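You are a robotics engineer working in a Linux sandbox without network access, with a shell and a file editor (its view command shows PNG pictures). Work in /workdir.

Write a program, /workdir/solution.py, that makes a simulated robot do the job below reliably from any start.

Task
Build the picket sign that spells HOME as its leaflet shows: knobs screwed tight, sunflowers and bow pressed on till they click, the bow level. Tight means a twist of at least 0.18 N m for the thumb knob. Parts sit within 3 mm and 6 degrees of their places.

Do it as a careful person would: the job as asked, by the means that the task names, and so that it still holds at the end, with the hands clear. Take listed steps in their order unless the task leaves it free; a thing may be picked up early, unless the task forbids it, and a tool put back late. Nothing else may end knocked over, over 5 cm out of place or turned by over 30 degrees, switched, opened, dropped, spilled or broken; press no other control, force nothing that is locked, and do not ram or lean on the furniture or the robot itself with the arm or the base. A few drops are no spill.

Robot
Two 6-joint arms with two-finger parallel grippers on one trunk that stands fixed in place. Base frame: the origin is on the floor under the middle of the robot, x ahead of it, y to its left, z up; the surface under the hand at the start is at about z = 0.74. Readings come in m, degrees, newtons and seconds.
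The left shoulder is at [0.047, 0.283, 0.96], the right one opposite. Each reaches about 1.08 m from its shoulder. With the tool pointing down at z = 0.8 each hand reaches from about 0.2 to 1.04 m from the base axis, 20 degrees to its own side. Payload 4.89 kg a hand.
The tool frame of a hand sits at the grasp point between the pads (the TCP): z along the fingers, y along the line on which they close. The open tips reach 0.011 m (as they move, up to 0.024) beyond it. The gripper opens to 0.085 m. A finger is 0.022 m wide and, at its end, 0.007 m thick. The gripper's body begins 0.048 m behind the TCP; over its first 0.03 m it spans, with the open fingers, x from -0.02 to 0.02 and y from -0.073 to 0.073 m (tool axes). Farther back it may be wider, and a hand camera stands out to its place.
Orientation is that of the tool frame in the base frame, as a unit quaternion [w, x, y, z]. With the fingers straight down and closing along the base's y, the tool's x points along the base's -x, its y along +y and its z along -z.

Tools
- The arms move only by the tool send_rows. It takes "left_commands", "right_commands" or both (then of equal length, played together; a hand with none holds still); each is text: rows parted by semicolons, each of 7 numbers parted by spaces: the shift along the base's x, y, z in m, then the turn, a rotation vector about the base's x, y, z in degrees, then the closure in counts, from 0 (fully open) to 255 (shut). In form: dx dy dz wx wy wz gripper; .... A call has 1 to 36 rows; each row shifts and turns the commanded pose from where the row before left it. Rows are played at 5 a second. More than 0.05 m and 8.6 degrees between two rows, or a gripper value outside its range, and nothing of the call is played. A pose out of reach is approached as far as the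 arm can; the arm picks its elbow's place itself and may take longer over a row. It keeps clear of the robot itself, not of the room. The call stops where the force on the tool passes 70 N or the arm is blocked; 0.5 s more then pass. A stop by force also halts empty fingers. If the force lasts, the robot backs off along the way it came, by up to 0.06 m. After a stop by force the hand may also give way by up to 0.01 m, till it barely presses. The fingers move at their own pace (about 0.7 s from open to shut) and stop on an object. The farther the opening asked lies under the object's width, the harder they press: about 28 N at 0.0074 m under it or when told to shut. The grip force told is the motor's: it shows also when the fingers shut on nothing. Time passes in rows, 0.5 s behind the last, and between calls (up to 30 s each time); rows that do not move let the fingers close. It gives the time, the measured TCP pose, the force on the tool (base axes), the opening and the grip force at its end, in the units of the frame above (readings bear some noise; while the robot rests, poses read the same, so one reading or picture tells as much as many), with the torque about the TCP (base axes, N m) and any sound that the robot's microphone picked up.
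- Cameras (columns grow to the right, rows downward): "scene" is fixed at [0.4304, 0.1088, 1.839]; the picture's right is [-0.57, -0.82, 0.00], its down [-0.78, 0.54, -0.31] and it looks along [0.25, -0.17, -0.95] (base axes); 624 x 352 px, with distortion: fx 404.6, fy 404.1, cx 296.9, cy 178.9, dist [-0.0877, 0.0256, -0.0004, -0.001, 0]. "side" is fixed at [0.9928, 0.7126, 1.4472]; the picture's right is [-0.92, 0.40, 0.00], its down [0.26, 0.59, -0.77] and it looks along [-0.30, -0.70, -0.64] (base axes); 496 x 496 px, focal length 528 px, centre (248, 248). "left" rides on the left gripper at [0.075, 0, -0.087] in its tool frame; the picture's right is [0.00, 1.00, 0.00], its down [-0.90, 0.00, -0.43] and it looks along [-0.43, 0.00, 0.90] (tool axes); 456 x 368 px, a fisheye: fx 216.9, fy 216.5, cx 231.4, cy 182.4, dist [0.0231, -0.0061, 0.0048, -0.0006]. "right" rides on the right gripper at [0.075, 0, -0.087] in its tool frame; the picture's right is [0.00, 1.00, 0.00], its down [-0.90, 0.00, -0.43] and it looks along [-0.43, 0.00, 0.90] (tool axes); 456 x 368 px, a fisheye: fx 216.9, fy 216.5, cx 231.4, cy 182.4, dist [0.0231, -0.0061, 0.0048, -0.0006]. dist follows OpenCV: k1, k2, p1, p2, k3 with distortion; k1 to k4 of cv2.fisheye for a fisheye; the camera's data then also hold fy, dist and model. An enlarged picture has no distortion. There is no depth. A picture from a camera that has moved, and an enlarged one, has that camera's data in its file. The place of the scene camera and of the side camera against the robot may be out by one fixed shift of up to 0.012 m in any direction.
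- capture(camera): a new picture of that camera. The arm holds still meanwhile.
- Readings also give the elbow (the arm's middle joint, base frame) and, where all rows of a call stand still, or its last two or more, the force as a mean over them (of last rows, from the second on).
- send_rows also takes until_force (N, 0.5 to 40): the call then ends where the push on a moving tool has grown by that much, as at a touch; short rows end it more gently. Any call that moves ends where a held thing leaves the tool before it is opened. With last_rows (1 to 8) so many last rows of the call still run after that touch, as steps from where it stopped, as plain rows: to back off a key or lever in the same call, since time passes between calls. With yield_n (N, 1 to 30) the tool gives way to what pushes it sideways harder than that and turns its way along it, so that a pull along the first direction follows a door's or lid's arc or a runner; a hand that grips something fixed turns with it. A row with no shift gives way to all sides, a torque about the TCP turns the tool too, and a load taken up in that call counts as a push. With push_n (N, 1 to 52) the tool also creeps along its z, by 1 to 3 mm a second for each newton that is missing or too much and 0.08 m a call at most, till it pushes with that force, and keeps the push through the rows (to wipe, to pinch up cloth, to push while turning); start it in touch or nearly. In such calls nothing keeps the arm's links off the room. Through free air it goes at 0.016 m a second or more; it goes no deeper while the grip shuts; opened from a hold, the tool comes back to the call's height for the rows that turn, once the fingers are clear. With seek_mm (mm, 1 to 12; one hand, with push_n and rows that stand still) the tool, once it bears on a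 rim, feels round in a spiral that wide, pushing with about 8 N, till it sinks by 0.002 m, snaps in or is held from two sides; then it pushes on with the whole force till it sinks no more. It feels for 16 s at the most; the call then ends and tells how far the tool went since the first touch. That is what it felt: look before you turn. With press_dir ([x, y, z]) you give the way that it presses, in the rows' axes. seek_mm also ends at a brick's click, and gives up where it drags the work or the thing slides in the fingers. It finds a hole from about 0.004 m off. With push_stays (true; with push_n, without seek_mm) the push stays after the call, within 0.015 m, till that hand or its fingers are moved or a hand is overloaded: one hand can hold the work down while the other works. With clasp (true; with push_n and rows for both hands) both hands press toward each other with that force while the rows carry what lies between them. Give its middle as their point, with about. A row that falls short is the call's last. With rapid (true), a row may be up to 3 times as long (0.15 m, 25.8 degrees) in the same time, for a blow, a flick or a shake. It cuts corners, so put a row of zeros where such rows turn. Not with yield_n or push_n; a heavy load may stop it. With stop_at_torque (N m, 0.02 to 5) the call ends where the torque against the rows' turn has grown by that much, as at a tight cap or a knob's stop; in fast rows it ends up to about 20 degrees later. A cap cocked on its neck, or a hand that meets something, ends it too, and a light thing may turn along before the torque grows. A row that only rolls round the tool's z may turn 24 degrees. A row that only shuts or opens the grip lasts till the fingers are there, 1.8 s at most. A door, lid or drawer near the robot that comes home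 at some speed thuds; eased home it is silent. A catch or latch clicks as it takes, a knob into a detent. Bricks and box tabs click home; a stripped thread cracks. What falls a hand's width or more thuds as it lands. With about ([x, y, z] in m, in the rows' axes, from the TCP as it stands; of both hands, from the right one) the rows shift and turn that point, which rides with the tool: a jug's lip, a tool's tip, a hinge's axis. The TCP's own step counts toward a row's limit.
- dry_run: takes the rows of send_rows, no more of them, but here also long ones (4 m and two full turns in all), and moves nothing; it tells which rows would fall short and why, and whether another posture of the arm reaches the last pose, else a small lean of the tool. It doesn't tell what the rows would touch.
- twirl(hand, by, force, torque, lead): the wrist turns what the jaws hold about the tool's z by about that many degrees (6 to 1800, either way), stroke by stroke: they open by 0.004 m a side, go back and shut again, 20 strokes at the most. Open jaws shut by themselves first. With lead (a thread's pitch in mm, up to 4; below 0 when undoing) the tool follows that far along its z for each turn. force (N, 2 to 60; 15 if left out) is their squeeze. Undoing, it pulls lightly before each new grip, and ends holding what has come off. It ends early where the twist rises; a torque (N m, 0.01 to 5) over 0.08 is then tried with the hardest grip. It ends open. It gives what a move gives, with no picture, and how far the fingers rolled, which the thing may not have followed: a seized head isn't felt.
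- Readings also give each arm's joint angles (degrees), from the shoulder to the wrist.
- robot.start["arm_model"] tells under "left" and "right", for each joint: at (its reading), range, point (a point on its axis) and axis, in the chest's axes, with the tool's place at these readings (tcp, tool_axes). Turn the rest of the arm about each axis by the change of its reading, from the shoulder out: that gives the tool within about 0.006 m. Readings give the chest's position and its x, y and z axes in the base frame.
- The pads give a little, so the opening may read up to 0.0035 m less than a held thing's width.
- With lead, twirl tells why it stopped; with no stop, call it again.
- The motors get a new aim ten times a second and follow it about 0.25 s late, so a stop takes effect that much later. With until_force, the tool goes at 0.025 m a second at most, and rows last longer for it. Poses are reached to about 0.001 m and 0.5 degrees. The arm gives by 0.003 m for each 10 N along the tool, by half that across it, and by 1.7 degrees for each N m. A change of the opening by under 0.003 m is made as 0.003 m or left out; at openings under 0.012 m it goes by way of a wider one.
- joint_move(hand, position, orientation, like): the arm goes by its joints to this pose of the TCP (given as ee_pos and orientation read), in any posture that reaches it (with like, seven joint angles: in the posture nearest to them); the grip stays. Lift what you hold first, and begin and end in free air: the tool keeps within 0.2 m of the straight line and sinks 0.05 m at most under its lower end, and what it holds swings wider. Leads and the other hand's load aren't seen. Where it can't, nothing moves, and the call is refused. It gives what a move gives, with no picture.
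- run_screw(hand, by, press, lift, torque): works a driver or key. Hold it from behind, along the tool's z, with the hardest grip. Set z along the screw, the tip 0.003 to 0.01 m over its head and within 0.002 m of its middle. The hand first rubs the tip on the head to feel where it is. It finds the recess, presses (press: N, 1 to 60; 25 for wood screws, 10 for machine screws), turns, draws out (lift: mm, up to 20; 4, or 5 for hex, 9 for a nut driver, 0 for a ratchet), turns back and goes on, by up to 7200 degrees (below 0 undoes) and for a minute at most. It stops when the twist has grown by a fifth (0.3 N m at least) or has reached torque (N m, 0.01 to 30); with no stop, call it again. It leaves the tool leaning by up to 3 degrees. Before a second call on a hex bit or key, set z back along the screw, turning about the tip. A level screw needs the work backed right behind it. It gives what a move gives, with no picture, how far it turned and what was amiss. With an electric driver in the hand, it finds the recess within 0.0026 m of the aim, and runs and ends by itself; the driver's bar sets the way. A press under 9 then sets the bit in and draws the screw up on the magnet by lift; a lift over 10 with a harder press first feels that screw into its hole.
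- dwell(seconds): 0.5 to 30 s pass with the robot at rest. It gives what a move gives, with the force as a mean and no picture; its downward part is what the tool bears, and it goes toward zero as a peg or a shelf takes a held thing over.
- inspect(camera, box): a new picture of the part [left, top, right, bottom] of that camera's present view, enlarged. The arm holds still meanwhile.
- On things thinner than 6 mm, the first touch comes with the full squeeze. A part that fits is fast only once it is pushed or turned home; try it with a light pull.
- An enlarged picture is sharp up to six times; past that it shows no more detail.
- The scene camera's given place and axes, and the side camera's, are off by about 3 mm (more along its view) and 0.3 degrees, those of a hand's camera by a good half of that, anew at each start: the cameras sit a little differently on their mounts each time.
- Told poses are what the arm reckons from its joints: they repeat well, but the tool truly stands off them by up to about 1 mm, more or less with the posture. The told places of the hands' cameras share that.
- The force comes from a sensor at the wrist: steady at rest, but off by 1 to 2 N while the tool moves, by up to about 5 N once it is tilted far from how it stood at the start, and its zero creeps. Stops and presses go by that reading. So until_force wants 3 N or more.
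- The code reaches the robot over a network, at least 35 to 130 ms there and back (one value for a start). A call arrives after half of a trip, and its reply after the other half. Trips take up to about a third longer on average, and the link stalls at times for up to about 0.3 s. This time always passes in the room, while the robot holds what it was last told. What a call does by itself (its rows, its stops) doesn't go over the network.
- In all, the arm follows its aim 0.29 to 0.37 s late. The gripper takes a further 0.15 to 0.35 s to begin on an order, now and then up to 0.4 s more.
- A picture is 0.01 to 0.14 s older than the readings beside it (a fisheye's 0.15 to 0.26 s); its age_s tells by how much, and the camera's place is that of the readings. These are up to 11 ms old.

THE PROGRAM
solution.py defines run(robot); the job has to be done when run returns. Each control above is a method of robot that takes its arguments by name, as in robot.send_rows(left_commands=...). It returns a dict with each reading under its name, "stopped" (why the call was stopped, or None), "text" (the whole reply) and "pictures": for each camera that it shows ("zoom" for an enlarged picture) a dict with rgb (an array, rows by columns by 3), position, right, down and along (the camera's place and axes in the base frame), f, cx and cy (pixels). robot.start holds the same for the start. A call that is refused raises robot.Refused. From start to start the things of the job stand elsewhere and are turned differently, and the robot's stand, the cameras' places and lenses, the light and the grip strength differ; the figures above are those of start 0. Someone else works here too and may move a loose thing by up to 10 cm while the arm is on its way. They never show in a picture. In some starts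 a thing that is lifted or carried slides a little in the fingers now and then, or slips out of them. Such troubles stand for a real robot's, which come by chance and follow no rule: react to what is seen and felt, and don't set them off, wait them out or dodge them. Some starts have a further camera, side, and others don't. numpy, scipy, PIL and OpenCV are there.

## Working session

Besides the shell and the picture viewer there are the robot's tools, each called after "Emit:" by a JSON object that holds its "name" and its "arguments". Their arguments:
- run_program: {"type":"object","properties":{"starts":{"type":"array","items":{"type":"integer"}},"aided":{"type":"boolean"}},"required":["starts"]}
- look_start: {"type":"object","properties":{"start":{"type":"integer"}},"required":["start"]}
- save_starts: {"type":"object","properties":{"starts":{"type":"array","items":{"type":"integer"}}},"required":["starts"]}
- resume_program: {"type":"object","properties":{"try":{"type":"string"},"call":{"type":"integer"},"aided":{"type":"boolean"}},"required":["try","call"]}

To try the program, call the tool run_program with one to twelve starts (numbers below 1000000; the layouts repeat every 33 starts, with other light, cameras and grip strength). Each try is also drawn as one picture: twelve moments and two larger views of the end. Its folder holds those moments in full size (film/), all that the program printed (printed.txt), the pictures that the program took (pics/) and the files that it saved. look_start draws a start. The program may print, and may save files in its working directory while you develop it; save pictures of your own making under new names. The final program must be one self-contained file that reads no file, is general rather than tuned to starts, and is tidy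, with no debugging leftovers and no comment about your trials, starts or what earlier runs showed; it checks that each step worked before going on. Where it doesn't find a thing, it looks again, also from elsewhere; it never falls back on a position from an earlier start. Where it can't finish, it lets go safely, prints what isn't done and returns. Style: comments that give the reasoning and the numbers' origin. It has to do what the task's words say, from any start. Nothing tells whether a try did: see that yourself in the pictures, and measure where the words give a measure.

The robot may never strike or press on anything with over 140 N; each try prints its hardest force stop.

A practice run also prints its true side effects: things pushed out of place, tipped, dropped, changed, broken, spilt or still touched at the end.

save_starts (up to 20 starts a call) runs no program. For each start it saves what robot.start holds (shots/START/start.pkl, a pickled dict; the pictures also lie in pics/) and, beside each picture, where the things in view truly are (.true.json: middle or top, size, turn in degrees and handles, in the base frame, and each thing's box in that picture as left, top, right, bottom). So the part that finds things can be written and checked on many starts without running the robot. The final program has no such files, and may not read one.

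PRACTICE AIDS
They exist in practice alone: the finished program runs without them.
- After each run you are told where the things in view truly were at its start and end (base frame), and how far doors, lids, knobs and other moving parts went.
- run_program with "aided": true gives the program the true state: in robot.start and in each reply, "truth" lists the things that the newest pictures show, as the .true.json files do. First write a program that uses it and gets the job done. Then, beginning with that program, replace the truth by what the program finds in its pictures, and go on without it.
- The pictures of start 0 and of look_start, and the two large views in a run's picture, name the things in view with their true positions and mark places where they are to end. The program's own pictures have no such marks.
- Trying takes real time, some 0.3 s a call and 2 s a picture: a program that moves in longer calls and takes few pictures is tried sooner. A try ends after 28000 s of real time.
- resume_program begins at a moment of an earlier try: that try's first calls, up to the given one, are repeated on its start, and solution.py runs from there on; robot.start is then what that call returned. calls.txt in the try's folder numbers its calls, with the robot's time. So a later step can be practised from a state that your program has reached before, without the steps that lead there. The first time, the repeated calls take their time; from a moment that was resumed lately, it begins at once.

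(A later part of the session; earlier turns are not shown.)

View /workdir/dev/t.png

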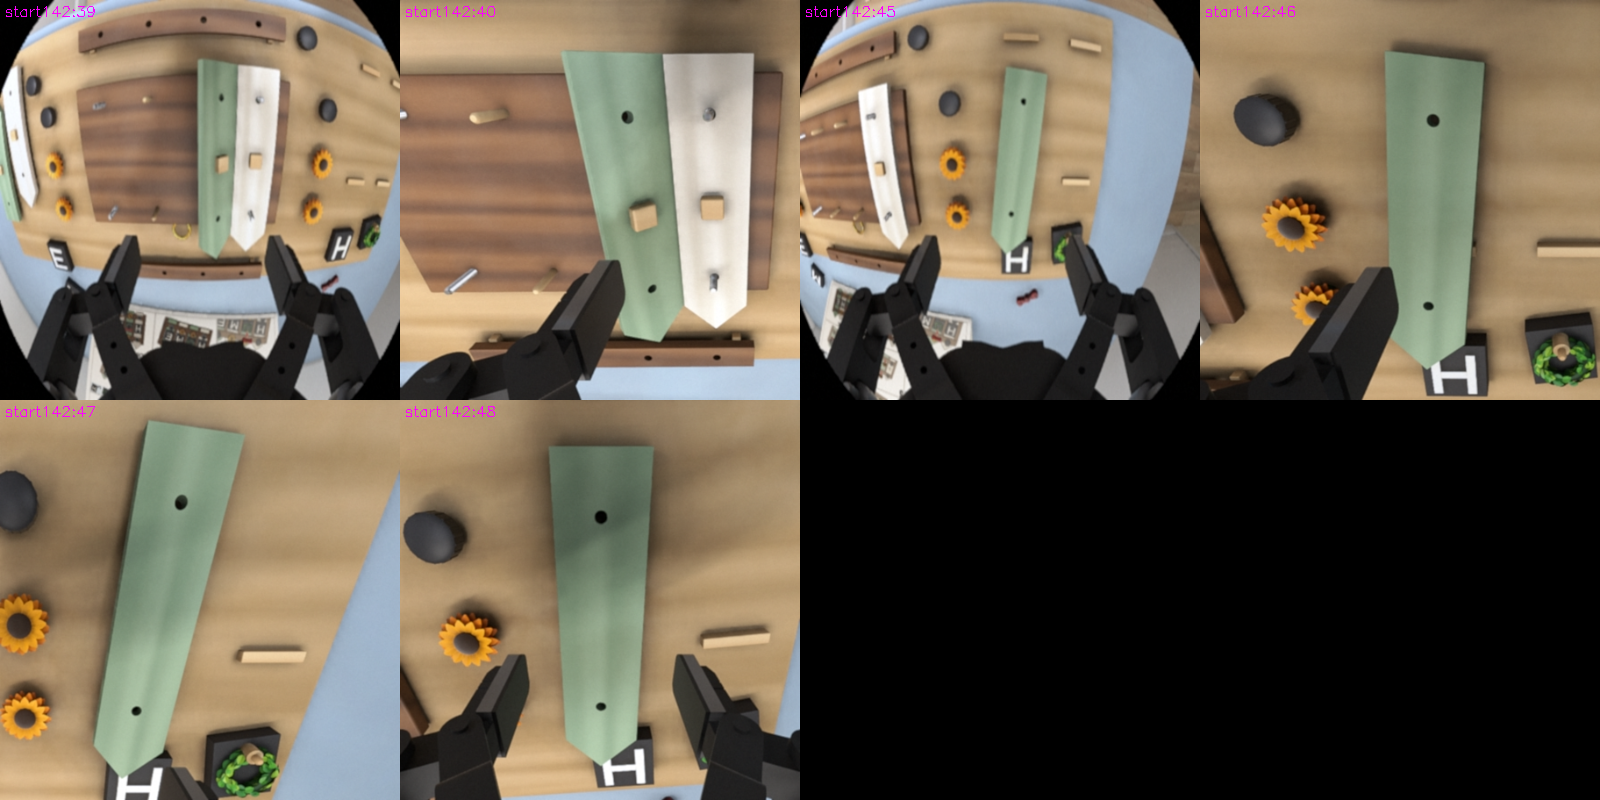

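```bash
cd /workdir; cat src/55_grasp.py src/70_handling.py
```

```text
# ---------------------------------------------------------------- grasps

STEEP = 40  # a large part that leans more than this stands on its edge


class Part:
    """A piece of the kit. A plaque's name is known only once it has been read."""

    def __init__(self, kind, pose, name=None):
        self.kind, self.name, self.pose = kind, name or kind, pose
        self.spot, self.seat = (0, 0, 0), None  # once mounted: its place (mm) and pose on the back
        self.fast = False  # whether it has been felt to go home
        self.failed = []  # the tool's poses at which a grasp came to nothing
        self.put_off = 0  # how often no grasp was found

    @property
    def model(self):
        return MODELS[self.name]

    @property
    def bodies(self):
        return self.model.at(self.pose)

    @property
    def middle(self):
        return carry(self.pose, self.model.middle)

    @property
    def corners(self):
        return carry(self.pose, self.model.corners)

    @property
    def overturned(self):
        """Whether it is a plaque that has to be laid flat before it can be read."""
        return self.kind == 'plaque' and tilt(self.pose) > STEEP

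    def surround(self, margin):
        """Points round the part, for framing a picture."""
        return np.vstack([self.corners + margin * way for way in SIX_WAYS])


# A pair of faces to take a part by, in mm and degrees. spins: the turns of the jaws that meet them
# (0 closes along the part's y); middle, tips: the heights of the faces' middle and of the finger
# tips; offsets: how far along the faces the grip may lie from the part's middle; pitch: how far the
# tool may lean about its closing line and still mount the part; aside: the shift in the tool's x
# and y by which the held part uncovers its place for the hand's camera; play: how far from their
# middle the 22 mm pads may take a small part. The others serve just to move a part. rolls: how far
# the tool may be turned about the faces' length (at 30 the pads hold two opposite edges, at 90 they
# close across the part's thickness, edge away from its middle); ends: offsets at which a part that
# has fallen beside the sign stands out past the pickets.
Faces = collections.namedtuple(
    'Faces', 'spins width middle tips offsets pitch aside cost play rolls edge ends',
    defaults=((0,), 0, (0, 0), 0, 0, (0,), 0, ()))


class Grip:
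    """How a kind is held and put on, in mm.

    entry: how far over its place the part first meets what it goes onto.
    rest: how far over its place it stops under a light push, once it is on.
    """

    def __init__(self, faces, entry, rest=0):
        self.faces, self.entry, self.rest = faces, entry * MM, rest * MM


ALONG_Y, ALONG_X, EVERY_WAY = (0, 180), (90, 270), range(0, 360, 30)
STUB = PEG_TOP - 2 * PLANK  # what stands out of the rails
# A picket's boss offers less hold than its edges, but is free however the picket has fallen.
PICKET_GRIP = Grip([Faces(ALONG_Y, 52, 5, 2.2, (0, -20, 20, -40, 40), pitch=20, aside=(0, 55)),
                    Faces(ALONG_Y, 15.6, 12.8, 10, aside=(0, 55), cost=2.5),
                    Faces(ALONG_X, 15.6, 12.8, 10, pitch=20, aside=(-45, 0), cost=2.5),
                    Faces(ALONG_Y, PLANK, 4.5, -2.5, (0, -30, 30), rolls=(-90, 90), edge=19)],
                   PEG_TOP)
GRIPS = {
    'white picket': PICKET_GRIP,
    'green picket': PICKET_GRIP,
    'rail': Grip([Faces(ALONG_X, 26, 5, 2.2, (0, -15, 15, -66, 66), pitch=30, aside=(0, 40),
                        rolls=(-30, -15, 0, 15, 30), ends=(-135, 135)),
                  Faces(ALONG_X, PLANK, 4.5, -2.5, (0, -33, 33, -66, 66), rolls=(-90, 90), edge=6,
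                        ends=(-135, 135))], PEG_TOP - PLANK),
    'knob': Grip([Faces(EVERY_WAY, 27.2, 10.5, 4, play=6)], STUB, rest=6),
    'sunflower': Grip([Faces(EVERY_WAY, 37, 15, 7, pitch=10, play=6)], STUB, rest=1.6),
    'plaque': Grip([Faces(ALONG_Y, 50, 10, 6, (0, -10, 10), pitch=20, aside=(-40, 0)),
                    Faces(ALONG_X, 56, 10, 6, (0, -10, 10), pitch=20, aside=(-40, 0), cost=0.2)],
                   BOSS_TOP - PLANK),
    'bow': Grip([Faces(ALONG_Y, 46, 6, 2.2, pitch=10, play=6),
                 Faces(ALONG_X, 11.4, 6, 2.2, pitch=10, cost=0.2)], POST_TOP - POST_SHOULDER),
}
TUMBLING = ('knob', 'sunflower', 'bow')  # the small parts, which may be found lying any way up
# Leans from which the parts right themselves: well under those at which their weight passes over
# the edge of their foot.
RIGHTING = {'knob': 25, 'sunflower': 25, 'bow': 35, 'plaque': 45, 'rail': 60, 'white picket': 65,
            'green picket': 65}


def tool_axes(spin, roll, pitch):
    return rot_z(spin) @ rot([roll, 0, 0]) @ rot([0, pitch, 0]) @ DOWN


class Grasp:
    """One way to hold a part. In the part's frame, tool is the tool's pose and centre the place
    between the pads; dodge shifts the fingers away from what the part lies on or beside."""

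    def __init__(self, faces, spin, roll, pitch, offset, dodge):
        self.name = spin, faces.width, roll, offset, (dodge * 1000).round(1).tolist()  #DEV
        self.faces, self.width = faces, faces.width * MM
        self.spin, self.roll, self.pitch = spin, roll, pitch
        self.centre = rot_z(spin) @ [offset, -faces.edge * np.sign(roll), faces.middle] * MM
        skew, lean = abs(wrap(roll, 90)), np.radians(abs(pitch))
        self.cost = abs(offset) / 30 + skew / 10 + np.linalg.norm(dodge) / (2 * MM)
        axes, depth = tool_axes(spin, roll, pitch), (faces.middle - faces.tips) * MM
        if abs(pitch) <= 30:  # a leaning pad's corner mustn't come much lower than upright tips do
            lower = max(0.0, 9 * MM * np.sin(lean) - depth * (1 - np.cos(lean)))
            dodge = dodge - lower * tool_axes(spin, roll, 0)[:, 2]
        beyond = depth + self.width / 4 * np.sin(np.radians(skew))  # to get at the lower edge
        self.tool = frame(self.centre + dodge - axes[:, 2] * (tip_reach(self.width) - beyond), axes)
        # The tips have to come within 1 mm of the faces' middle; slack is what they have to spare.
        self.slack = depth + dodge @ axes[:, 2] + 1 * MM


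def grasps_of(part, mounting):
    """The grasps that suit a part: those to mount it with, or all by which it can be moved."""
    up, leaning = part.pose[2, :3], tilt(part.pose)
    for faces in GRIPS[part.kind].faces:
        if mounting:
            pitches = () if part.overturned else range(-faces.pitch, faces.pitch + 1, 5)
        elif part.kind in TUMBLING:
            pitches = range(-180, 180, 10)
        else:
            pitches = range(-180, 180, 15) if part.overturned else range(-30, 31, 10)
        rolls = [roll for roll in faces.rolls if roll == 0 or leaning > 10 and not mounting]
        offsets = faces.offsets + (() if mounting else faces.ends)
        for spin, roll in itertools.product(faces.spins, rolls):
            dodges = [up * lift for lift in ((0, 2, 4, 6) if leaning > 3 else (0,))]
            if faces.play and not (mounting and part.kind == 'knob'):  # it turns on the tool's axis
                dodges += [np.cross(up, rot_z(spin)[:, 1]) * faces.play * side for side in (-1, 1)]
            for pitch, offset, dodge in itertools.product(pitches, offsets, dodges):
                yield Grasp(faces, spin, roll, pitch, offset, dodge * MM)


@functools.lru_cache(maxsize=None)
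def hand_cloud(opening_mm):
    """Points on the fingers, the gripper's body, the camera and the wrist, in the tool frame."""
    solids = gripper_solids(opening_mm * MM) + [
        prism(oblong(20, 100, -25, 25), -76, -135), prism(oblong(-55, 55, -55, 55), -140, -300)]
    points = []
    for solid in solids:
        faces = np.sort(ConvexHull(solid.corners).simplices)
        for edge in {pair for face in faces for pair in itertools.combinations(face, 2)}:
            a, b = solid.corners[list(edge)]
            count = int(np.linalg.norm(a - b) / max(0.004, solid.radius / 5)) + 2
            points.append(np.linspace(a, b, count))
    return np.unique(np.vstack(points).round(5), axis=0)


def clearance(points, bodies):
    """The least distance from the points to the (solid, pose) bodies, up to 30 mm."""
    least = 0.03
    for solid, pose in bodies:
        near = np.linalg.norm(points - carry(pose, solid.middle), axis=1) < solid.radius + least
        if near.any():
            least = min(least, solid.gap(carry(inverse(pose), points[near])).min())
    return least


def hand_at(pose, opening):
    return carry(pose, hand_cloud(round(opening / MM)))


def alike(pose, model):
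    """The poses in which a part looks the same as in this one."""
    return [pose @ frame(axes=rot_z(turn)) for turn in range(0, 360, model.period or 30)]


def turn_between(a, b):
    return np.linalg.norm(rotvec(a[:3, :3] @ b[:3, :3].T))


def nearest_alike(pose, model, other):
    """Of the poses that look like this one, that which is turned most like the other."""
    if model.period == ROUND:
        return frame(pose[:3, 3], rot(swing(other[:3, 2], pose[:3, 2])) @ other[:3, :3])
    return min(alike(pose, model), key=lambda turned: turn_between(turned, other))


def lean_of(tool):
    return angle(tool[:3, 2], -UP)


class Carry:
    """A plan to bring a part somewhere: the arm, its grasp, how far the jaws open round the part,
    and the part's pose at the end."""

    def __init__(self, arm, grasp, opening, goal, cost):
        self.arm, self.grasp, self.opening, self.goal, self.cost = arm, grasp, opening, goal, cost


class Load:
    """A part in an arm's jaws; hold is its pose in the tool frame, origin where it lay."""

    def __init__(self, arm, part, grasp, hold):
        self.arm, self.part, self.grasp, self.hold = arm, part, grasp, hold
        self.width, self.origin = arm.opening, part.pose

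    @property
    def pose(self):
        return self.arm.pose @ self.hold

    def tool_for(self, pose):
        return pose @ inverse(self.hold)


# ---------------------------------------------------------------- picking up and putting down

GIVE = 0.3 * MM  # how far the arm gives along the tool for each newton
# The jaws are asked for this much less than a part's width: 7.4 mm give the full grip, and the pads
# may give by 3.5 mm. Told to shut, jaws that miss would run on into whatever is beside the part.
SQUEEZE = 0.012


def lean_cost(tool):
    return lean_of(tool) / 30 + (lean_of(tool) / 28) ** 2


def failure_cost(tool, failed):
    """Poses with the pads where they have failed before are dear, the very same ones dearer."""
    return sum(2 + 1.5 * (turn_between(tool, other) < 25) for other in failed
               if np.linalg.norm((tool - other)[:3, 3]) < 0.012
               and abs(tool[:3, 1] @ other[:3, 1]) > 0.94)


class Handling(Scene):
    """Choosing a grasp, taking a part with it and laying it down again."""

    # ---- planning

    def picks(self, part, mounting):
        """All ways to take a part where it lies, as (cost, arm, grasp), cheapest first."""
        if part.model.period == ROUND:  # turn its frame so that spin 0 closes along a level line
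            axis = part.pose[:3, 2]
            level = unit(np.cross(UP, axis * [1, 1, 0] if 1 < tilt(part.pose) < 179 else [1, 0, 0]))
            across = unit(np.cross(level, axis))
            part.pose = frame(part.pose[:3, 3], np.c_[across, np.cross(axis, across), axis])
        found = []
        for grasp in grasps_of(part, mounting):
            tool = part.pose @ grasp.tool
            if grasp.slack > 0 and lean_of(tool) < 50:
                cost = (grasp.cost + grasp.faces.cost * (3 if mounting else 1) + lean_cost(tool)
                        + abs(lean_and_spin(tool[:3, :3])[1]) / 400
                        + failure_cost(tool, part.failed))
                found += [(cost + (arm is not self.arm_for(part)), arm, grasp)
                          for arm in self.arms if self.may_go(arm, tool)]
        return sorted(found, key=lambda pick: pick[0])

    def may_go(self, arm, tool):
        """Whether an arm can work at this pose and draw back from it, clear of the parked one."""
        return (all(arm.reaches(shifted(tool, -back * tool[:3, 2])) for back in (0, 0.035))
                and arm.sense * (tool[1, 3] - self.berth(self.other(arm))[1, 3]) > 0.18)

    def rehearse(self, arm, *stations):
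        """Whether the robot would take a hand down to each pose, once the other one is parked.

        Only the robot knows where an arm meets the trunk or the other arm."""
        other, goals = self.other(arm), []
        for tool in stations:
            behind = arm.nearest(shifted(tool, -0.045 * tool[:3, 2]))
            goals += [arm.nearest(shifted(behind, 0.04 * UP)), tool, behind]
        first, then = other.strides(self.berth(other)), arm.strides(*goals)
        try:
            reply = self.robot.dry_run(**other.commands(first + [np.zeros(6)] * len(then)),
                                       **arm.commands([np.zeros(6)] * len(first) + then))
        except self.robot.Refused:  # the way winds too much for one call
            note('    REHEARSAL REFUSED')  #DEV
            return False
        if 'fall short' in reply['text']: note('      rehearsal', reply['text'])  #DEV
        return 'fall short' not in reply['text']

    def crowding(self, tool, opening, bodies, overlap=1.5 * MM):
        """A cost for how near the hand comes to things; infinite where it would hit them. The
        hand's outline is a generous one, so a little overlap is no contact yet."""
        points = hand_at(tool, opening)
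        ground = self.room.over_ground(points)
        gap = min(clearance(points, bodies), clearance(points, self.room.leaflet) - 0.008)
        if ground < 0 or gap < -overlap:
            return np.inf
        return (max(0.0, 1.5 - ground / MM) + max(0.0, 4 - gap / MM)) / 1.5

    def plan(self, part, picks, goals):
        """The cheapest way to carry a part, or None; goals(grasp) gives (cost, pose) to end in."""
        best, others = Carry(None, None, None, None, np.inf), self.others(part)
        for cost, arm, grasp in picks:
            if cost >= best.cost:
                break
            tool = part.pose @ grasp.tool
            # Wide jaws forgive more; narrow ones fit between neighbours.
            crowded, opening = min(
                (self.crowding(tool, opening, others) + extra, opening) for extra, opening in
                ((0, grasp.width + 0.016), (1, grasp.width + 0.008)))
            # A 9 mm plank may hide between two of the hand's points, but not at both depths.
            if (cost + crowded >= best.cost or np.isinf(
                    self.crowding(shifted(tool, -0.005 * tool[:3, 2]), opening, others))):
                continue
            ends = [(cost + crowded + extra + lean_cost(goal @ grasp.tool)
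                     + turn_between(goal @ grasp.tool, tool) / 400, goal)
                    for extra, goal in goals(grasp)]
            for total, goal in sorted(ends, key=lambda end: end[0]):
                if total < best.cost and self.may_go(arm, goal @ grasp.tool):
                    total += self.crowding(goal @ grasp.tool, grasp.width + 0.004, others)
                    if total < best.cost:
                        if not self.rehearse(arm, tool, goal @ grasp.tool):
                            break
                        best = Carry(arm, grasp, opening, goal, total)
        return best

    def plan_mounting(self, part, target):
        goals = [(0, goal) for goal in alike(target, part.model)]
        return self.plan(part, self.picks(part, True), lambda grasp: goals)

    def free_spots(self, part, target):
        """Flat places to put a part down: bare table, the two lanes of the board beside the back,
        which carry no support sticks, or where such a part lay at first. The nearest to the target
        come first."""
        others, spots = self.others(part) + self.room.leaflet, []

        def patch(margin):
            low, high = part.model.corners.min(0) - margin, part.model.corners.max(0) + margin
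            return list(itertools.product(*np.linspace(low, high, 24).T[:2], [0.006]))

        wide, narrow = patch(0.012), patch(0)
        for x, y in itertools.product(np.arange(-0.13, 0.3, 0.03), np.arange(-0.57, 0.58, 0.03)):
            lane = 0.18 < abs(y) < 0.25
            pose = frame(np.r_[carry(self.back.pose, [x, y, 0])[:2], BOARD_Z if lane else TABLE_Z],
                         self.back.pose[:3, :3])
            area = carry(pose, wide)
            on_board = within(self.room.board, area)
            if ((on_board.all() and np.ptp(area[:, 1]) < 0.09 if lane else not on_board.any())
                    and within(self.room.table, area, 0.02).all()
                    and clearance(area, others) > 0.008):
                spots.append(pose)
        for kind, pose in self.beds:
            area = carry(pose, narrow)
            # Pickets and rails rest on sticks, and evenly only if they lie square to the board.
            square = abs(wrap(heading(pose) - heading(self.back.pose), 180)) < 6
            if (MODELS[kind] is MODELS[part.kind] and (square or part.model.radius < 0.05)
                    and within(self.room.board, area, -0.003).all()
                    and clearance(area, others) > 0.004):
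                spots.append(pose)
        if part.model.period == 360:  # the wrist's stops may allow one way round only
            middle = frame(part.model.middle)
            spots += [pose @ middle @ frame(axes=rot_z(180)) @ inverse(middle) for pose in spots]
        return sorted(spots, key=lambda pose: np.linalg.norm(
            carry(pose, part.model.middle)[:2] - target[:2, 3]) + turn_between(pose, target) / 9000)

    @staticmethod
    def lay_downs(part, grasp, spot):
        """Poses in which to let a part go on a spot, with their costs. The hand can't lean more
        than 45 degrees, but a part rights itself from a lean, and one that is upside down gains
        by being laid on its side."""
        found, angles = [], (grasp.roll, grasp.pitch)
        tipping = part.kind in TUMBLING or part.overturned or lean_of(grasp.tool) > 45
        turns = range(0, 360, 30 if tipping and part.model.radius < 0.05 else part.model.period)
        for kept in {tuple(np.clip(angles, -lean, lean)) for lean in (25, 35, 45)}:
            tipped = frame(axes=tool_axes(grasp.spin, *kept) @ grasp.tool[:3, :3].T)
            left = tilt(tipped)
            if tipping or kept == angles:
                lowest = min(carry(tipped, part.model.corners)[:, 2].min(),
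                             hand_at(tipped @ grasp.tool, grasp.width)[:, 2].min() - 1.5 * MM)
                found += [(left / 12 if left < RIGHTING[part.kind] + 1 else left / 3,
                           shifted(spot @ frame(axes=rot_z(turn)) @ tipped, -lowest * UP))
                          for turn in turns]
        return found

    def plan_restaging(self, part, target):
        """A way to lay a part down somewhere from where it can be mounted."""
        picks, plans = self.picks(part, False), [Carry(None, None, None, None, np.inf)]
        lying, tried = part.pose, []
        for spot in self.free_spots(part, target):
            if any(np.linalg.norm(spot - other) < 0.05 for other in tried):
                continue
            part.pose = spot
            onward = self.plan_mounting(part, target).cost
            part.pose = lying
            if onward < 5:
                tried.append(spot)
                goals = functools.partial(self.lay_downs, part, spot=spot)
                plans.append(self.plan(part, picks, goals))
                plans[-1].cost += onward
            if plans[-1].cost < 6 or len(tried) > 9:
                break
        return min(plans, key=lambda plan: plan.cost)

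    # ---- taking

    @staticmethod
    def touch_down(arm, way, steps, force=5):
        """Move by the steps (mm) along a direction till something pushes back; short steps stop
        more gently. Tells whether something did."""
        rows = [np.r_[way * step * MM, 0, 0, 0] for step in steps]
        return bool(arm.play(rows, until_force=force))

    def hover(self, arm, tool, opening):
        arm.aim_jaws(opening)
        self.travel(arm, self.standoff(arm, shifted(tool, -0.045 * tool[:3, 2]), 0.005))

    def straddle(self, arm, tool, grasp):
        """Bring the open fingers down round a part; False if they don't get deep enough."""
        way = tool[:3, 2]
        arm.settle(shifted(tool, -0.027 * way))
        touched = self.touch_down(arm, way, [4] * 5 + [2, 2, 1, 1, 1])
        short = (tool - arm.pose)[:3, 3] @ way
        if short > (min(2.5 * MM, grasp.slack + 0.5 * MM) if touched else 5 * MM):
            note('    BLOCKED', short, touched)  #DEV
            return False
        arm.settle(shifted(tool, -way * (short + MM if touched else 0)))
        return True

    def refit(self, part, views):
        """Improve a located part's pose with a further picture; False if it has been moved."""
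        if not self.shows(views[-1], part):
            note('    MOVED')  #DEV
            return False
        lean = 0.2 if tilt(part.pose) < 1 else 2
        part.pose = fit_pose(part.model, part.pose, views, CLOSE, (2, 2, 2, lean, lean, 2),
                             self.others(part)).pose
        note('    refit', show(part.pose))  #DEV
        return True

    def close_on(self, part, plan, views):
        """Go in, correcting the aim with a picture before and after, and shut the jaws."""
        arm, grasp = plan.arm, plan.grasp
        self.hover(arm, part.pose @ grasp.tool, plan.opening)
        views = views + [arm.picture(part.surround(0.008))]
        if not (self.refit(part, views) and self.straddle(arm, part.pose @ grasp.tool, grasp)
                and self.refit(part, views + [arm.picture(part.surround(0.006))])):
            return False
        aside, way = (part.pose @ grasp.tool - arm.pose)[:3, 3], arm.pose[:3, 2]
        arm.settle(shifted(arm.pose, aside - way * (aside @ way)))
        arm.jaws(grasp.width - SQUEEZE)
        note('    gripped', arm.opening, arm.reply[arm.side + '_grasp_force'], 'hold', show(inverse(arm.pose) @ part.pose))  #DEV
        if -4.5 * MM < arm.opening - grasp.width < 2 * MM:  # the pads may give by 3.5 mm
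            return True
        note('    WRONG WIDTH')  #DEV
        arm.jaws(plan.opening)
        return False

    def take(self, part, plan, views):
        """Pick a part up; returns the load, or None."""
        arm = plan.arm
        part.failed.append(part.pose @ plan.grasp.tool)  # till it is seen to work
        if not self.close_on(part, plan, views):
            arm.slide(-0.04 * arm.pose[:3, 2])
            return None
        hold = inverse(arm.pose) @ part.pose
        # The pads centre the part between them, while it still lies at the height it had.
        hold = shifted(hold, [0, -carry(hold, plan.grasp.centre)[1], 0])
        arm.load = load = Load(arm, part, plan.grasp, hold)
        self.look_at_load(load, (1.5, 1, 0.2, 0.3, 0.3, 2))
        if self.touch_down(arm, UP, [5] * 6, 6):  # no part weighs a newton, so it is caught
            note('    CAUGHT')  #DEV
            self.let_go(load)
            return None
        part.fast, part.failed = False, []
        return load

    @staticmethod
    def look_at_load(load, spread=None):
        """Measure how the part sits in the jaws; tells whether it was seen well.

        Without a spread, it is taken for one that may have slid down or swung between the pads.
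        """
        part, far = load.part, spread is None
        spread = spread or (0.5, 0.2, 2, 0.3, 1.5, 0.7)
        if part.kind == 'sunflower':  # its heart alone doesn't show a lean
            spread = spread[:3] + STILL[3:]
        part.pose = load.pose
        view = load.arm.picture(part.surround(0.005))

        def fit_from(hold):
            return fit_pose(part.model, view.tool @ hold, [view], (4,) + CLOSE, spread,
                            axes=view.tool[:3, :3])

        fit = fit_from(load.hold)
        if far and fit.share < 0.5:
            pads = frame(carry(load.hold, load.grasp.centre))
            best = max((fit_from(shifted(pads, [x, 0, z]) @ frame(axes=rot([0, pitch, 0]))
                                 @ inverse(pads) @ load.hold)
                        for x, z, pitch in itertools.product((-0.004, 0, 0.004), (0, 0.005),
                                                             (-14, -7, 0, 7, 14))),
                       key=lambda fit: fit.share)
            note('    SLID? %.2f %.2f' % (fit.share, best.share))  #DEV
            fit = best if best.share > fit.share + 0.1 else fit
        hold, part.pose = inverse(view.tool) @ fit.pose, fit.pose
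        note('    in hand', view.number, 'shift', (hold - load.hold)[:3, 3] * 1000, 'turn', rotvec(hold[:3, :3] @ load.hold[:3, :3].T), 'share %.2f' % fit.share, 'w', load.arm.opening)  #DEV
        load.hold = hold
        return fit.share > 0.25

    # ---- putting down

    @staticmethod
    def unload(arm):
        """Draw back till the tool no longer presses, or it would spring forward when opened."""
        for _ in range(4):
            if arm.force[2] > 2.5:
                arm.slide(UP * GIVE * (arm.force[2] + 1), rest=2)

    def let_go(self, load, spare=0.003):
        """Take the push off, open just enough and draw the fingers out."""
        arm = load.arm
        arm.load, load.part.pose = None, load.pose
        self.unload(arm)
        arm.jaws(load.width + spare)
        arm.slide(-0.03 * arm.pose[:3, 2], 0.01)

    def put_down(self, load, goal):
        self.travel(load.arm, shifted(load.tool_for(goal), UP * 0.03))
        self.look_at_load(load)
        if not load.arm.move(shifted(load.tool_for(goal), UP * 0.008), rest=0, until_force=6):
            self.touch_down(load.arm, -UP, [1] * 22, 4)
        self.let_go(load, 0.01)

    def set_aside(self, load):
        """Lay a part down flat on a free place, or else where it was taken from."""
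        part, others = load.part, self.others(load.part)
        note('    SET ASIDE')  #DEV
        for spot in self.free_spots(part, load.origin):
            goal = nearest_alike(spot, part.model, load.pose)
            tool = load.tool_for(goal)
            if self.may_go(load.arm, tool) and self.crowding(tool, load.width + 0.01, others) < 2:
                return self.put_down(load, goal)
        return self.put_down(load, load.origin)

    @staticmethod
    def give_up_load(arm):
        """After a slip: the part lies somewhere below the hand."""
        load, arm.load = arm.load, None
        note('    DROPPED at', show(load.pose), arm.reply['time_s'])  #DEV
        load.part.pose = frame(np.r_[load.pose[:2, 3], BOARD_Z], rot_z(heading(load.pose)))
        arm.jaws(load.width + 0.004)
```

```bash
cd /workdir; cat src/80_job.py
```

```text
# ---------------------------------------------------------------- the job

PLAQUES = ('H', 'wreath', 'M', 'E')  # from the left; the wreath stands for the O
CLICKING = ('sunflower', 'bow')
TWIST = 0.25  # N m for a knob: the 0.18 asked for, with room for the sensor's error


def leaflet_steps():
    """The leaflet's order: each part's name and its place (mm) on the back."""
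    outer, inner = COLUMNS[::3], COLUMNS[1:3]
    return (
        [(colour + ' picket', (0, y, 0)) for colour, y in zip(['white', 'green'] * 2, COLUMNS)]
        + [('rail', (x, 0, PLANK)) for x in ROWS[::-1]]
        + [('knob', (x, y, 2 * PLANK)) for y in outer for x in ROWS[::-1]]
        + [('sunflower', (x, y, 2 * PLANK)) for y in inner for x in ROWS[::-1]]
        + [(name, (0, y, PLANK)) for name, y in zip(PLAQUES, COLUMNS)]
        + [('bow', (POST_X, COLUMNS[1], PLANK + POST_SHOULDER))])


def has_clicked(arm):
    return 'snap' in arm.heard or 'click' in arm.heard


class Job(Handling):
    """The leaflet's steps, each checked by touch and by sight."""

    def place_of(self, spot):
        return self.back.pose @ frame(np.array(spot) * MM)

    def host_of(self, part, spot):
        """The part that this one goes onto."""
        if part.kind == 'plaque':
            return next(other for other in self.mounted if other.spot == (0, spot[1], 0))
        if part.kind == 'bow':
            return next(other for other in self.mounted if other.name == 'wreath')
        return self.back

    # ---- putting a part on

    def look_from_above(self, load, host, seat):
        """Hold the part just over its place, a little aside so that the camera sees that place."""
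        arm, grip = load.arm, GRIPS[load.part.kind]
        tool = load.tool_for(host.pose @ seat)
        inward = np.sign(tool[:3, 1] @ (arm.base - tool[:3, 3]))
        aside = tool[:3, :2] @ np.multiply(load.grasp.faces.aside, [MM, inward * MM]) * [1, 1, 0]
        above = shifted(tool, aside + UP * (grip.entry + 0.045))
        self.travel(arm, self.standoff(arm, above, 0.005))
        return self.follow_sign([arm.picture(self.back.surround(0.02))])

    def look_at_host(self, load, host, seat):
        """The pose of what a part goes onto, from a close-up; None if it isn't where expected."""
        arm, part, place = load.arm, load.part, host.pose @ seat
        foot = place[:3, 3]
        if host is self.back:  # of the pegs that the part takes, the one nearest to the camera
            pegs = outline(list(itertools.product(ROWS, COLUMNS)), seat[2, 3] / MM + 3)
            foot = min((foot for foot in carry(host.pose, pegs)
                        if clearance(foot[None], part.model.at(place)) < 0),
                       key=lambda foot: np.linalg.norm(foot - (arm.pose @ arm.mount)[:3, 3]))
        close = arm.picture(foot + UP * GRIPS[part.kind].entry + 0.014 * SIX_WAYS)
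        fit = fit_pose(host.model, host.pose, [close], FINE, (1, 1, 0.05, 0.01, 0.01, 0.01),
                       self.others(host))
        note('    host', close.number, (fit.pose - host.pose)[:3, 3] * 1000, 'share %.2f' % fit.share, fit.count, 'UNSEEN' * (fit.share < 0.38))  #DEV
        return fit.pose if fit.share > 0.38 else None

    def sight(self, load, host, seat):
        """Measure both the part and what it goes onto; as one camera sees both from one pose, its
        own errors cancel.

        seat is the part's place in the host's frame. Returns the tool's pose for it, or None if
        the part can't be put on as it is held.
        """
        arm, part = load.arm, load.part
        for searched in (False, True):
            there = self.look_from_above(load, host, seat)
            if not self.look_at_load(load):
                return None
            pose = self.look_at_host(load, host, seat) if there or searched else None
            if pose is None and not searched:
                self.find_sign(arm)
            else:
                break
        tool = load.tool_for((host.pose if pose is None else pose) @ seat)
        # A knob is turned about the tool's axis, so it has to lie on that axis.
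        askew = part.kind == 'knob' and (lean_of(tool) > 3 or np.hypot(*load.hold[:2, 3]) > 2 * MM)
        crowded = self.crowding(tool, load.width, self.others(part), overlap=3 * MM) == np.inf
        if askew or crowded or not arm.reaches(tool, planning=False):
            note('    BAD HOLD', show(load.hold), arm.reaches(tool), self.crowding(tool, load.width, self.others(part)))  #DEV
            return None
        return tool

    def insert(self, load, tool):
        """Lower the part onto its pegs, feeling for them if it lands on top; tells if it is on."""
        arm, grip = load.arm, GRIPS[load.part.kind]

        def height():
            return arm.pose[2, 3] - tool[2, 3]

        tool = shifted(tool, np.array(MISS.pop(len(self.mounted), (0, 0, 0))) * MM)  #DEV
        if arm.move(shifted(tool, UP * (grip.entry + 0.012)), rest=0, until_force=8):
            note('    IN THE WAY', height())  #DEV
            return False
        arm.settle(shifted(tool, UP * (grip.entry + 0.004)))
        quick = max(0, round((grip.entry / MM - 7) / 3))
        self.touch_down(arm, -UP, [1] * 9 + [3] * quick + [1] * 10)
        note('    down: height %.1f' % (height() * 1000), 'off', (arm.pose - tool)[:2, 3] * 1000, 'force', arm.force, bool(arm.reply['stopped']), arm.heard)  #DEV
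        halfway = (grip.entry + grip.rest) / 2
        home = halfway if load.part.kind in CLICKING else min(halfway, grip.rest + 2 * MM)
        if home < height() < grip.entry + MM:  # on a chamfer, or it rubs: a firmer push will do
            self.touch_down(arm, -UP, [1] * round((height() - grip.rest) / MM + 6), 9)
            note('    PUSHED: height %.1f' % (height() * 1000), 'off', (arm.pose - tool)[:2, 3] * 1000, arm.heard)  #DEV
        if height() > halfway:  # only then: on a part that is on, the spiral would drag the sign
            arm.wait(2, push_n=10, seek_mm=3, press_dir=[0, 0, -1])
            note('    SEEK: height %.1f' % (height() * 1000), 'off', (arm.pose - tool)[:2, 3] * 1000, 'force', arm.force, bool(arm.reply['stopped']), arm.heard)  #DEV
        strayed = np.linalg.norm((arm.pose - tool)[:2, 3]) > 6 * MM  # it has slid off sideways
        return has_clicked(arm) or height() < home and not strayed

    def put_on(self, load, host, seat):
        """Tells whether the part could be brought onto its pegs."""
        load.arm.heard = ''
        for _ in range(3):
            tool = self.sight(load, host, seat)
            if tool is None:
                break
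            if self.insert(load, tool):
                return True
            self.unload(load.arm)
            if self.touch_down(load.arm, UP, [2] * 14, 8):  # it is on after all, and holds
                return True
        return False

    # ---- fastening

    def screw(self, arm):
        """Run a knob down its six turns of 1 mm; tells whether it ended tight."""
        start = arm.pose[2, 3]
        for _ in range(5):
            stopped = arm.read(self.robot.twirl(hand=arm.side, by=1800, force=15, torque=TWIST,
                                                lead=1.0))['stopped']
            note('    twirl: sunk %.1f' % ((start - arm.pose[2, 3]) * 1000), 'force', arm.force, extras(arm.reply))  #DEV
            if stopped or start - arm.pose[2, 3] > 0.008:  # deeper, the tips would meet the rail
                break
        arm.jaws(0.04)
        arm.slide(0.03 * UP, 0.01)
        return 'torque asked for' in (stopped or '')

    @staticmethod
    def press(arm, most):
        """Push down by about 3 N a step till it clicks: a sunflower takes 10 N, the bow 20 N.
        Sinking by 3 mm with no click means that the fingers slide."""
        start = arm.pose[2, 3]
        for _ in range(20):
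            if has_clicked(arm) or arm.force[2] > most or start - arm.pose[2, 3] > 3 * MM:
                break
            arm.slide(-UP * 1.5 * MM, rest=2)
        note('    press: sunk %.1f' % ((start - arm.pose[2, 3]) * 1000), 'force', arm.force, arm.heard or 'NO CLICK')  #DEV
        return has_clicked(arm)

    def fasten(self, load):
        """Finish what the part needs and leave it; tells whether it is fast."""
        if load.part.kind == 'knob':
            load.arm.load = None
            return self.screw(load.arm)
        fast = load.part.kind not in CLICKING or self.press(load.arm, 30)
        self.let_go(load)
        return fast

    def fasten_again(self, load):
        """A second go at a part that stands on its peg: grip a knob anew, or press on the top of
        the others with shut fingers, which don't slide."""
        arm, part = load.arm, load.part
        tool = load.tool_for(part.pose)
        note('    AGAIN')  #DEV
        if part.kind == 'knob':
            self.hover(arm, tool, load.width + 0.012)
            return self.straddle(arm, tool, load.grasp) and self.screw(arm)
        top = np.r_[part.pose[:2, 3], part.corners[:, 2].max() + tip_reach(0)]
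        tool = frame(top, rot_z(lean_and_spin(tool[:3, :3])[1]) @ DOWN)
        self.hover(arm, tool, 0)
        arm.settle(shifted(tool, UP * 0.008))
        self.touch_down(arm, -UP, [1] * 14)
        fast = self.press(arm, 36)
        arm.slide(0.04 * UP, 0.01)
        return fast

    def level_bow(self, load, place):
        """Turn the bow on its post till it is level."""
        arm = load.arm
        note('    LEVEL BOW')  #DEV
        tool = load.tool_for(load.part.pose)
        self.hover(arm, tool, load.width + 0.008)
        if self.straddle(arm, tool, load.grasp):
            arm.jaws(load.grasp.width - SQUEEZE)
            arm.move(load.tool_for(frame(load.part.pose[:3, 3], place[:3, :3])), until_force=10)
        self.let_go(load)

    # ---- checking

    def check(self, arm, part, host, seat):
        """Look at a part that has been put on from two sides, and set its pose to what is seen.
        Returns how far it stands over its place, or None if it isn't there."""
        part.pose = host.pose @ seat
        arm.aim_jaws(FULL_OPENING)
        axes, views = rot_z(lean_and_spin(arm.pose[:3, :3])[1]) @ DOWN, []
        for side in (1, -1):
            offset = 0.04 * side * axes[:, 1] + 0.1 * UP
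            self.go(arm, self.standoff(arm, frame(part.middle + offset, axes)))
            if not views:
                self.follow_sign([arm.picture(self.back.surround(0.02))])
                part.pose = host.pose @ seat
            views.append(arm.picture(part.surround(0.01)))
        place, others = part.pose, self.others(part)
        # The others' height has been felt; a knob's hasn't, as the fingers regrip it all the time.
        heights = (0, 0.003, 0.006) if part.kind == 'knob' else (0,)
        fits = [fit_pose(part.model, shifted(place, UP * height), views, CLOSE,
                         (2, 2, 0.05, 0.01, 0.01, 4), others) for height in heights]
        note('    check', views[0].number, (fits[0].pose - place)[:2, 3] * 1000, 'turn %.2f' % wrap(heading(fits[0].pose) - heading(place)), 'shares', np.array([f.share for f in fits]))  #DEV
        fit = max(fits, key=lambda fit: fit.share + 0.1 * (fit is fits[0]))
        if fit.share < 0.3 or np.linalg.norm((fit.pose - place)[:2, 3]) > 0.004:
            note('    NOT IN PLACE')  #DEV
            return None
        part.pose = fit.pose
        return fit.pose[2, 3] - place[2, 3]

    def mount(self, load, goal, spot):
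        """Put the held part on at the goal pose; tells whether it sits there and is fast."""
        part, arm = load.part, load.arm
        host = self.host_of(part, spot)
        seat = inverse(self.place_of(host.spot)) @ goal
        if not self.put_on(load, host, seat):
            self.set_aside(load)
            return False
        part.fast = self.fasten(load)
        height = self.check(arm, part, host, seat)
        if height is not None and (not part.fast or part.kind == 'knob' and height > 2 * MM):
            part.fast = self.fasten_again(load)
            height = self.check(arm, part, host, seat)
        for _ in range(2):
            if (part.kind == 'bow' and height is not None
                    and abs(wrap(heading(part.pose) - heading(self.back.pose), 180)) > 3):
                self.level_bow(load, host.pose @ seat)
                height = self.check(arm, part, host, seat)
        return part.fast and height is not None and height < 2 * MM

    @staticmethod
    def sits(part, place):
        """Whether a part that has been fastened is within the task's 3 mm and 6 degrees."""
        pose = nearest_alike(part.pose, part.model, place)
        turn = tilt(pose) if part.model.period == ROUND else turn_between(pose, place)
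        return part.fast and np.linalg.norm((pose - place)[:3, 3]) < 3 * MM and turn < 6

    # ---- the steps

    def next_part(self, name, target):
        """The loose part to use: of those that may be the one named, the nearest to its place."""
        fitting = [part for part in self.loose if part.name == name]
        unread = [part for part in self.loose if part.name == 'plaque' and name in PLAQUES]
        side = np.sign(carry(inverse(self.back.pose), target[:3, 3])[1].round(3))
        return min(fitting or unread, default=None, key=lambda part: (
            np.linalg.norm(part.middle - target[:3, 3]) + part.put_off - self.on_sign(part)
            - 3 * side * np.clip(part.middle[1] - self.back.pose[1, 3], -0.1, 0.1)))

    def bring(self, part, views, spot):
        """One go with a located part: mount it, or lay it so that it can be mounted next time."""
        target = self.place_of(spot)
        plan = self.plan_mounting(part, target)
        direct = True
        if plan.cost > 4:  # an awkward grasp: two easy ones may be safer
            other = self.plan_restaging(part, target)
            if other.cost + 2.5 < plan.cost or (plan.cost > 9 and other.cost < np.inf):
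                plan, direct = other, False
        if plan.cost == np.inf:  # it may be easier once its neighbours are gone, or seen anew
            note('  NO PLAN')  #DEV
            part.put_off += 1
            return False
        note('  plan', 'direct' if direct else 'RESTAGE', plan.arm.side, plan.grasp.name, 'pitch', plan.grasp.pitch, 'open %.0f' % (plan.opening * 1000), 'cost %.1f' % plan.cost, 'goal', show(plan.goal))  #DEV
        try:
            load = self.take(part, plan, views)
            if load and direct:
                return self.mount(load, plan.goal, spot)
            if load:
                self.put_down(load, plan.goal)
        except Dropped:
            self.give_up_load(plan.arm)
        return False

    def do_step(self, name, spot):
        misses = 0
        for _ in range(14):  # reading the plaques alone may take four rounds
            part = self.next_part(name, self.place_of(spot))
            setbacks = misses + (len(part.failed) + part.put_off if part else 0)
            views = part and self.locate(part, self.arm_for(part), (0, 45, -45)[setbacks % 3])
            if views and part.name == 'plaque' and part.overturned:  # to be read, it must be turned
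                self.bring(part, views, spot)
            elif not views or part.name == 'plaque':
                misses += 1
                note('  MISS', misses)  #DEV
                if part is None and misses > 3:
                    raise Unfinished(f"the {name} wasn't found")
                if part is None or misses % 2 == 0:
                    self.survey()
            elif part.name == name and (self.sits(part, self.place_of(spot))
                                        or self.bring(part, views, spot)):
                part.spot, part.seat = spot, inverse(self.back.pose) @ part.pose
                self.loose.remove(part)
                self.mounted.append(part)
                return
        raise Unfinished(f"the {name} didn't go on")

    def steps_left(self):
        done = [part.spot for part in self.mounted]
        return [(name, spot) for name, spot in leaflet_steps() if spot not in done]

    def look_over(self):
        """See the finished sign once more; a top part that has left its place is loose again."""
        for arm in self.arms:
            own = [part for part in self.mounted
                   if part.spot[1] * arm.sense > 0 and part.model not in (PICKET, RAIL)]
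            points, views = np.vstack([part.surround(0.005) for part in own]), []
            arm.aim_jaws(FULL_OPENING)
            for x in (0, 0.09):
                self.travel(arm, self.standoff(arm, frame(points.mean(0) + [x, 0, 0.11], DOWN)))
                views.append(arm.picture(points))
            self.follow_sign(views)
            for part in own:
                if not any(self.shows(view, part) for view in views):
                    note('  GONE', part.name, part.spot)  #DEV
                    self.mounted.remove(part)
                    self.loose.append(part)

    def prepare(self):
        for arm in self.arms:
            self.park(arm)
        self.survey()
        self.beds = [(part.kind, part.pose) for part in self.loose]
        for arm in self.arms[::-1]:
            self.calibrate(arm)

    def build(self):
        for _ in range(2):
            for name, spot in self.steps_left():
                checkpoint(self, '%02d' % len(self.mounted))  #DEV
                note('STEP', len(self.mounted), name, spot, 't', max(a.reply['time_s'] for a in self.arms))  #DEV
                self.do_step(name, spot)
                if len(self.mounted) == STOP: return  #DEV
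            self.look_over()
            if not self.steps_left():
                return

    def withdraw(self):
        """Lay down what is still held and take both hands clear."""
        for arm in sorted(self.arms, key=lambda arm: arm.pose[2, 3]):
            try:
                if arm.load:
                    self.set_aside(arm.load)
            except Dropped:
                self.give_up_load(arm)
            self.park(arm)


MISS, STOP = {}, 99  #DEV
def run(robot):
    robot = Counted(robot)  #DEV
    if STATE: globals()['Job'] = functools.partial(restore, blob=STATE, cls=globals()['Job'])  #DEV
    job = Job(robot)
    if STATE: job.prepare = lambda: 0  #DEV
    try:
        job.prepare()
        job.build()
    except Exception as reason:  # whatever has gone wrong, the hands must still let go and leave
        print('Stopped:', reason)
        import traceback; note('TRACE', traceback.format_exc())  #DEV
    try:
        job.withdraw()
    except (Unfinished, robot.Refused) as reason:
        print("The hands couldn't be taken clear:", reason)
    left = [name for name, _ in job.steps_left()]
    print('Not mounted: ' + ', '.join(left) if left else 'The sign is finished.')
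```

```bash
cd /workdir; cat dev/slips.py; for r in 025 026 027 041; do for d in runs/${r}_start*; do awk -v d=$d '/^STEP/{s=$3" "$4} /DROPPED/{f=1; dr=$0} /located/{if(f){match($0,/tilt [0-9.]+/); t=substr($0,RSTART,RLENGTH); match(dr,/\[.*\]/); print d, s, substr(dr,RSTART,RLENGTH), t; f=0}}' $d/log.txt; done; done | sed 's/runs\///' ; grep -h "gripped" runs/041_start14[0-9]/log.txt | awk '{print int($3)}' | sort -n | uniq -c
```

```text
import glob,re,numpy as np,collections
rows=[]
for f in sorted(glob.glob('/workdir/runs/0[23]*/log.txt')):
    L=open(f).read().split('\n'); step=None; test=False; last=goal=None
    for i,l in enumerate(L):
        num=lambda s:np.array([float(x) for x in re.search(r'\[([^\]]*)\]',s).group(1).split()])
        if l.startswith('STEP'): step=re.match(r'STEP \d+ (.*?) \(',l).group(1)
        if 'TEST DROP' in l: test=True
        if l.startswith('  located'): last=num(l)
        if l.startswith('  plan'): goal=num(l[l.index('goal'):])
        if 'DROPPED' in l:
            p=num(l); nxt=next((x for x in L[i:] if x.startswith('  located') or 'MISS' in x),'')
            t=re.search(r'tilt ([\d.]+)',nxt)
            rows.append((f.split('/')[-2],step,test,np.linalg.norm((p-last)[:2]),np.linalg.norm((p-goal)[:2]),p[2],t and float(t.group(1)),'NOT' in nxt or 'MISS' in nxt)); test=False
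kind=lambda s:'picket' if 'picket' in s else 'plaque' if s in('H','M','E','wreath') else s
c=collections.Counter((kind(r[1]),'test' if r[2] else 'early' if r[3]<10 else 'late') for r in rows); print(sorted(c.items()))
for r in rows:
    if not r[2] and r[3]>=10: print('%s %-12s from %4.0f to %4.0f z %.0f tilt %s %s'%(r[0],r[1],r[3],r[4],r[5],r[6],'MISS' if r[7] else ''))
print(len(glob.glob('/workdir/runs/0[23]*/log.txt')))
025_start40 white picket [633.9 153.1 833.2] tilt 14.2
025_start40 white picket [613.1 233.4 795.7] tilt 13.7
025_start40 wreath (0, [744.3 274.2 828.3] tilt 0.1
025_start42 green picket [608.3 141.6 823.5] tilt 3.5
025_start47 white picket [484.9 419.2 794.2] tilt 0.0
025_start47 white picket [537.2   2.2 769.5] tilt 0.1
025_start49 rail (-62.0, [626.3  35.7 801. ] tilt 0.2
025_start50 sunflower (-62.0, [ 756.4 -369.7  832.6] tilt 54.0
025_start67 green picket [ 581.9 -279.9  818.4] tilt 3.1
025_start67 E (0, [ 772.4 -191.2  828.8] tilt 0.1
026_start67 white picket [626.9 239.9 828.9] tilt 1.3
026_start67 white picket [ 581.3 -279.3  787.3] tilt 0.1
026_start67 rail (62.0, [796.4  22.1 786.9] tilt 0.1
026_start67 M (0, [750.  -97.1 829.9] tilt 0.1
026_start68 green picket [ 684.9 -359.6  793.8] tilt 0.1
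026_start71 green picket [ 554.3 -326.9  829.2] tilt 11.9
026_start72 E (0, [ 862.  -392.1  835.9] tilt 11.4
026_start78 E (0, [ 630.5 -116.6  778.8] tilt 0.2
027_start105 white picket [ 635.4 -314.6  787.8] tilt 0.1
027_start105 wreath (0, [685.1  19.3 791.1] tilt 0.2
027_start79 white picket [ 584.9 -315.1  787.6] tilt 0.1
027_start79 white picket [ 604.3 -234.6  821.6] tilt 0.1
027_start79 knob (-62.0, [573.6  83.8 833.5] tilt 0.0
027_start82 white picket [662.6 335.7 821.2] tilt 6.8
027_start82 E (0, [672.8 -84.2 829. ] tilt 22.8
041_start141 green picket [604.5 154.5 821.5] tilt 3.5
041_start142 green picket [686.8  17.2 800.6] tilt 39.3
041_start142 green picket [682.3 263.2 827.1] tilt 4.7
041_start142 green picket [687.2  17.9 793.4] tilt 0.3
041_start143 rail (62.0, [900.4 -64.8 787.6] tilt 0.1
041_start143 wreath (0, [692.9 -30.8 824. ] tilt 100.5
041_start143 E (0, [ 836.3 -388.3  829.4] tilt 0.1
041_start145 H (0, [714.5 163.3 828.4] tilt 0.2
041_start146 wreath (0, [640.5 250.2 827.4] tilt 0.1
041_start151 rail (-62.0, [546.3 -64.4 783.1] tilt 0.0
041_start151 H (0, [801.9 197.6 827.4] tilt 0.1
      2 23
     13 24
      9 25
      2 27
     19 28
      3 29
      7 30
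     14 31
     34 32
     20 33
      1 34
      1 35
      2 36
     18 37
      7 38
     15 39
      3 40
     22 41
      8 42
```

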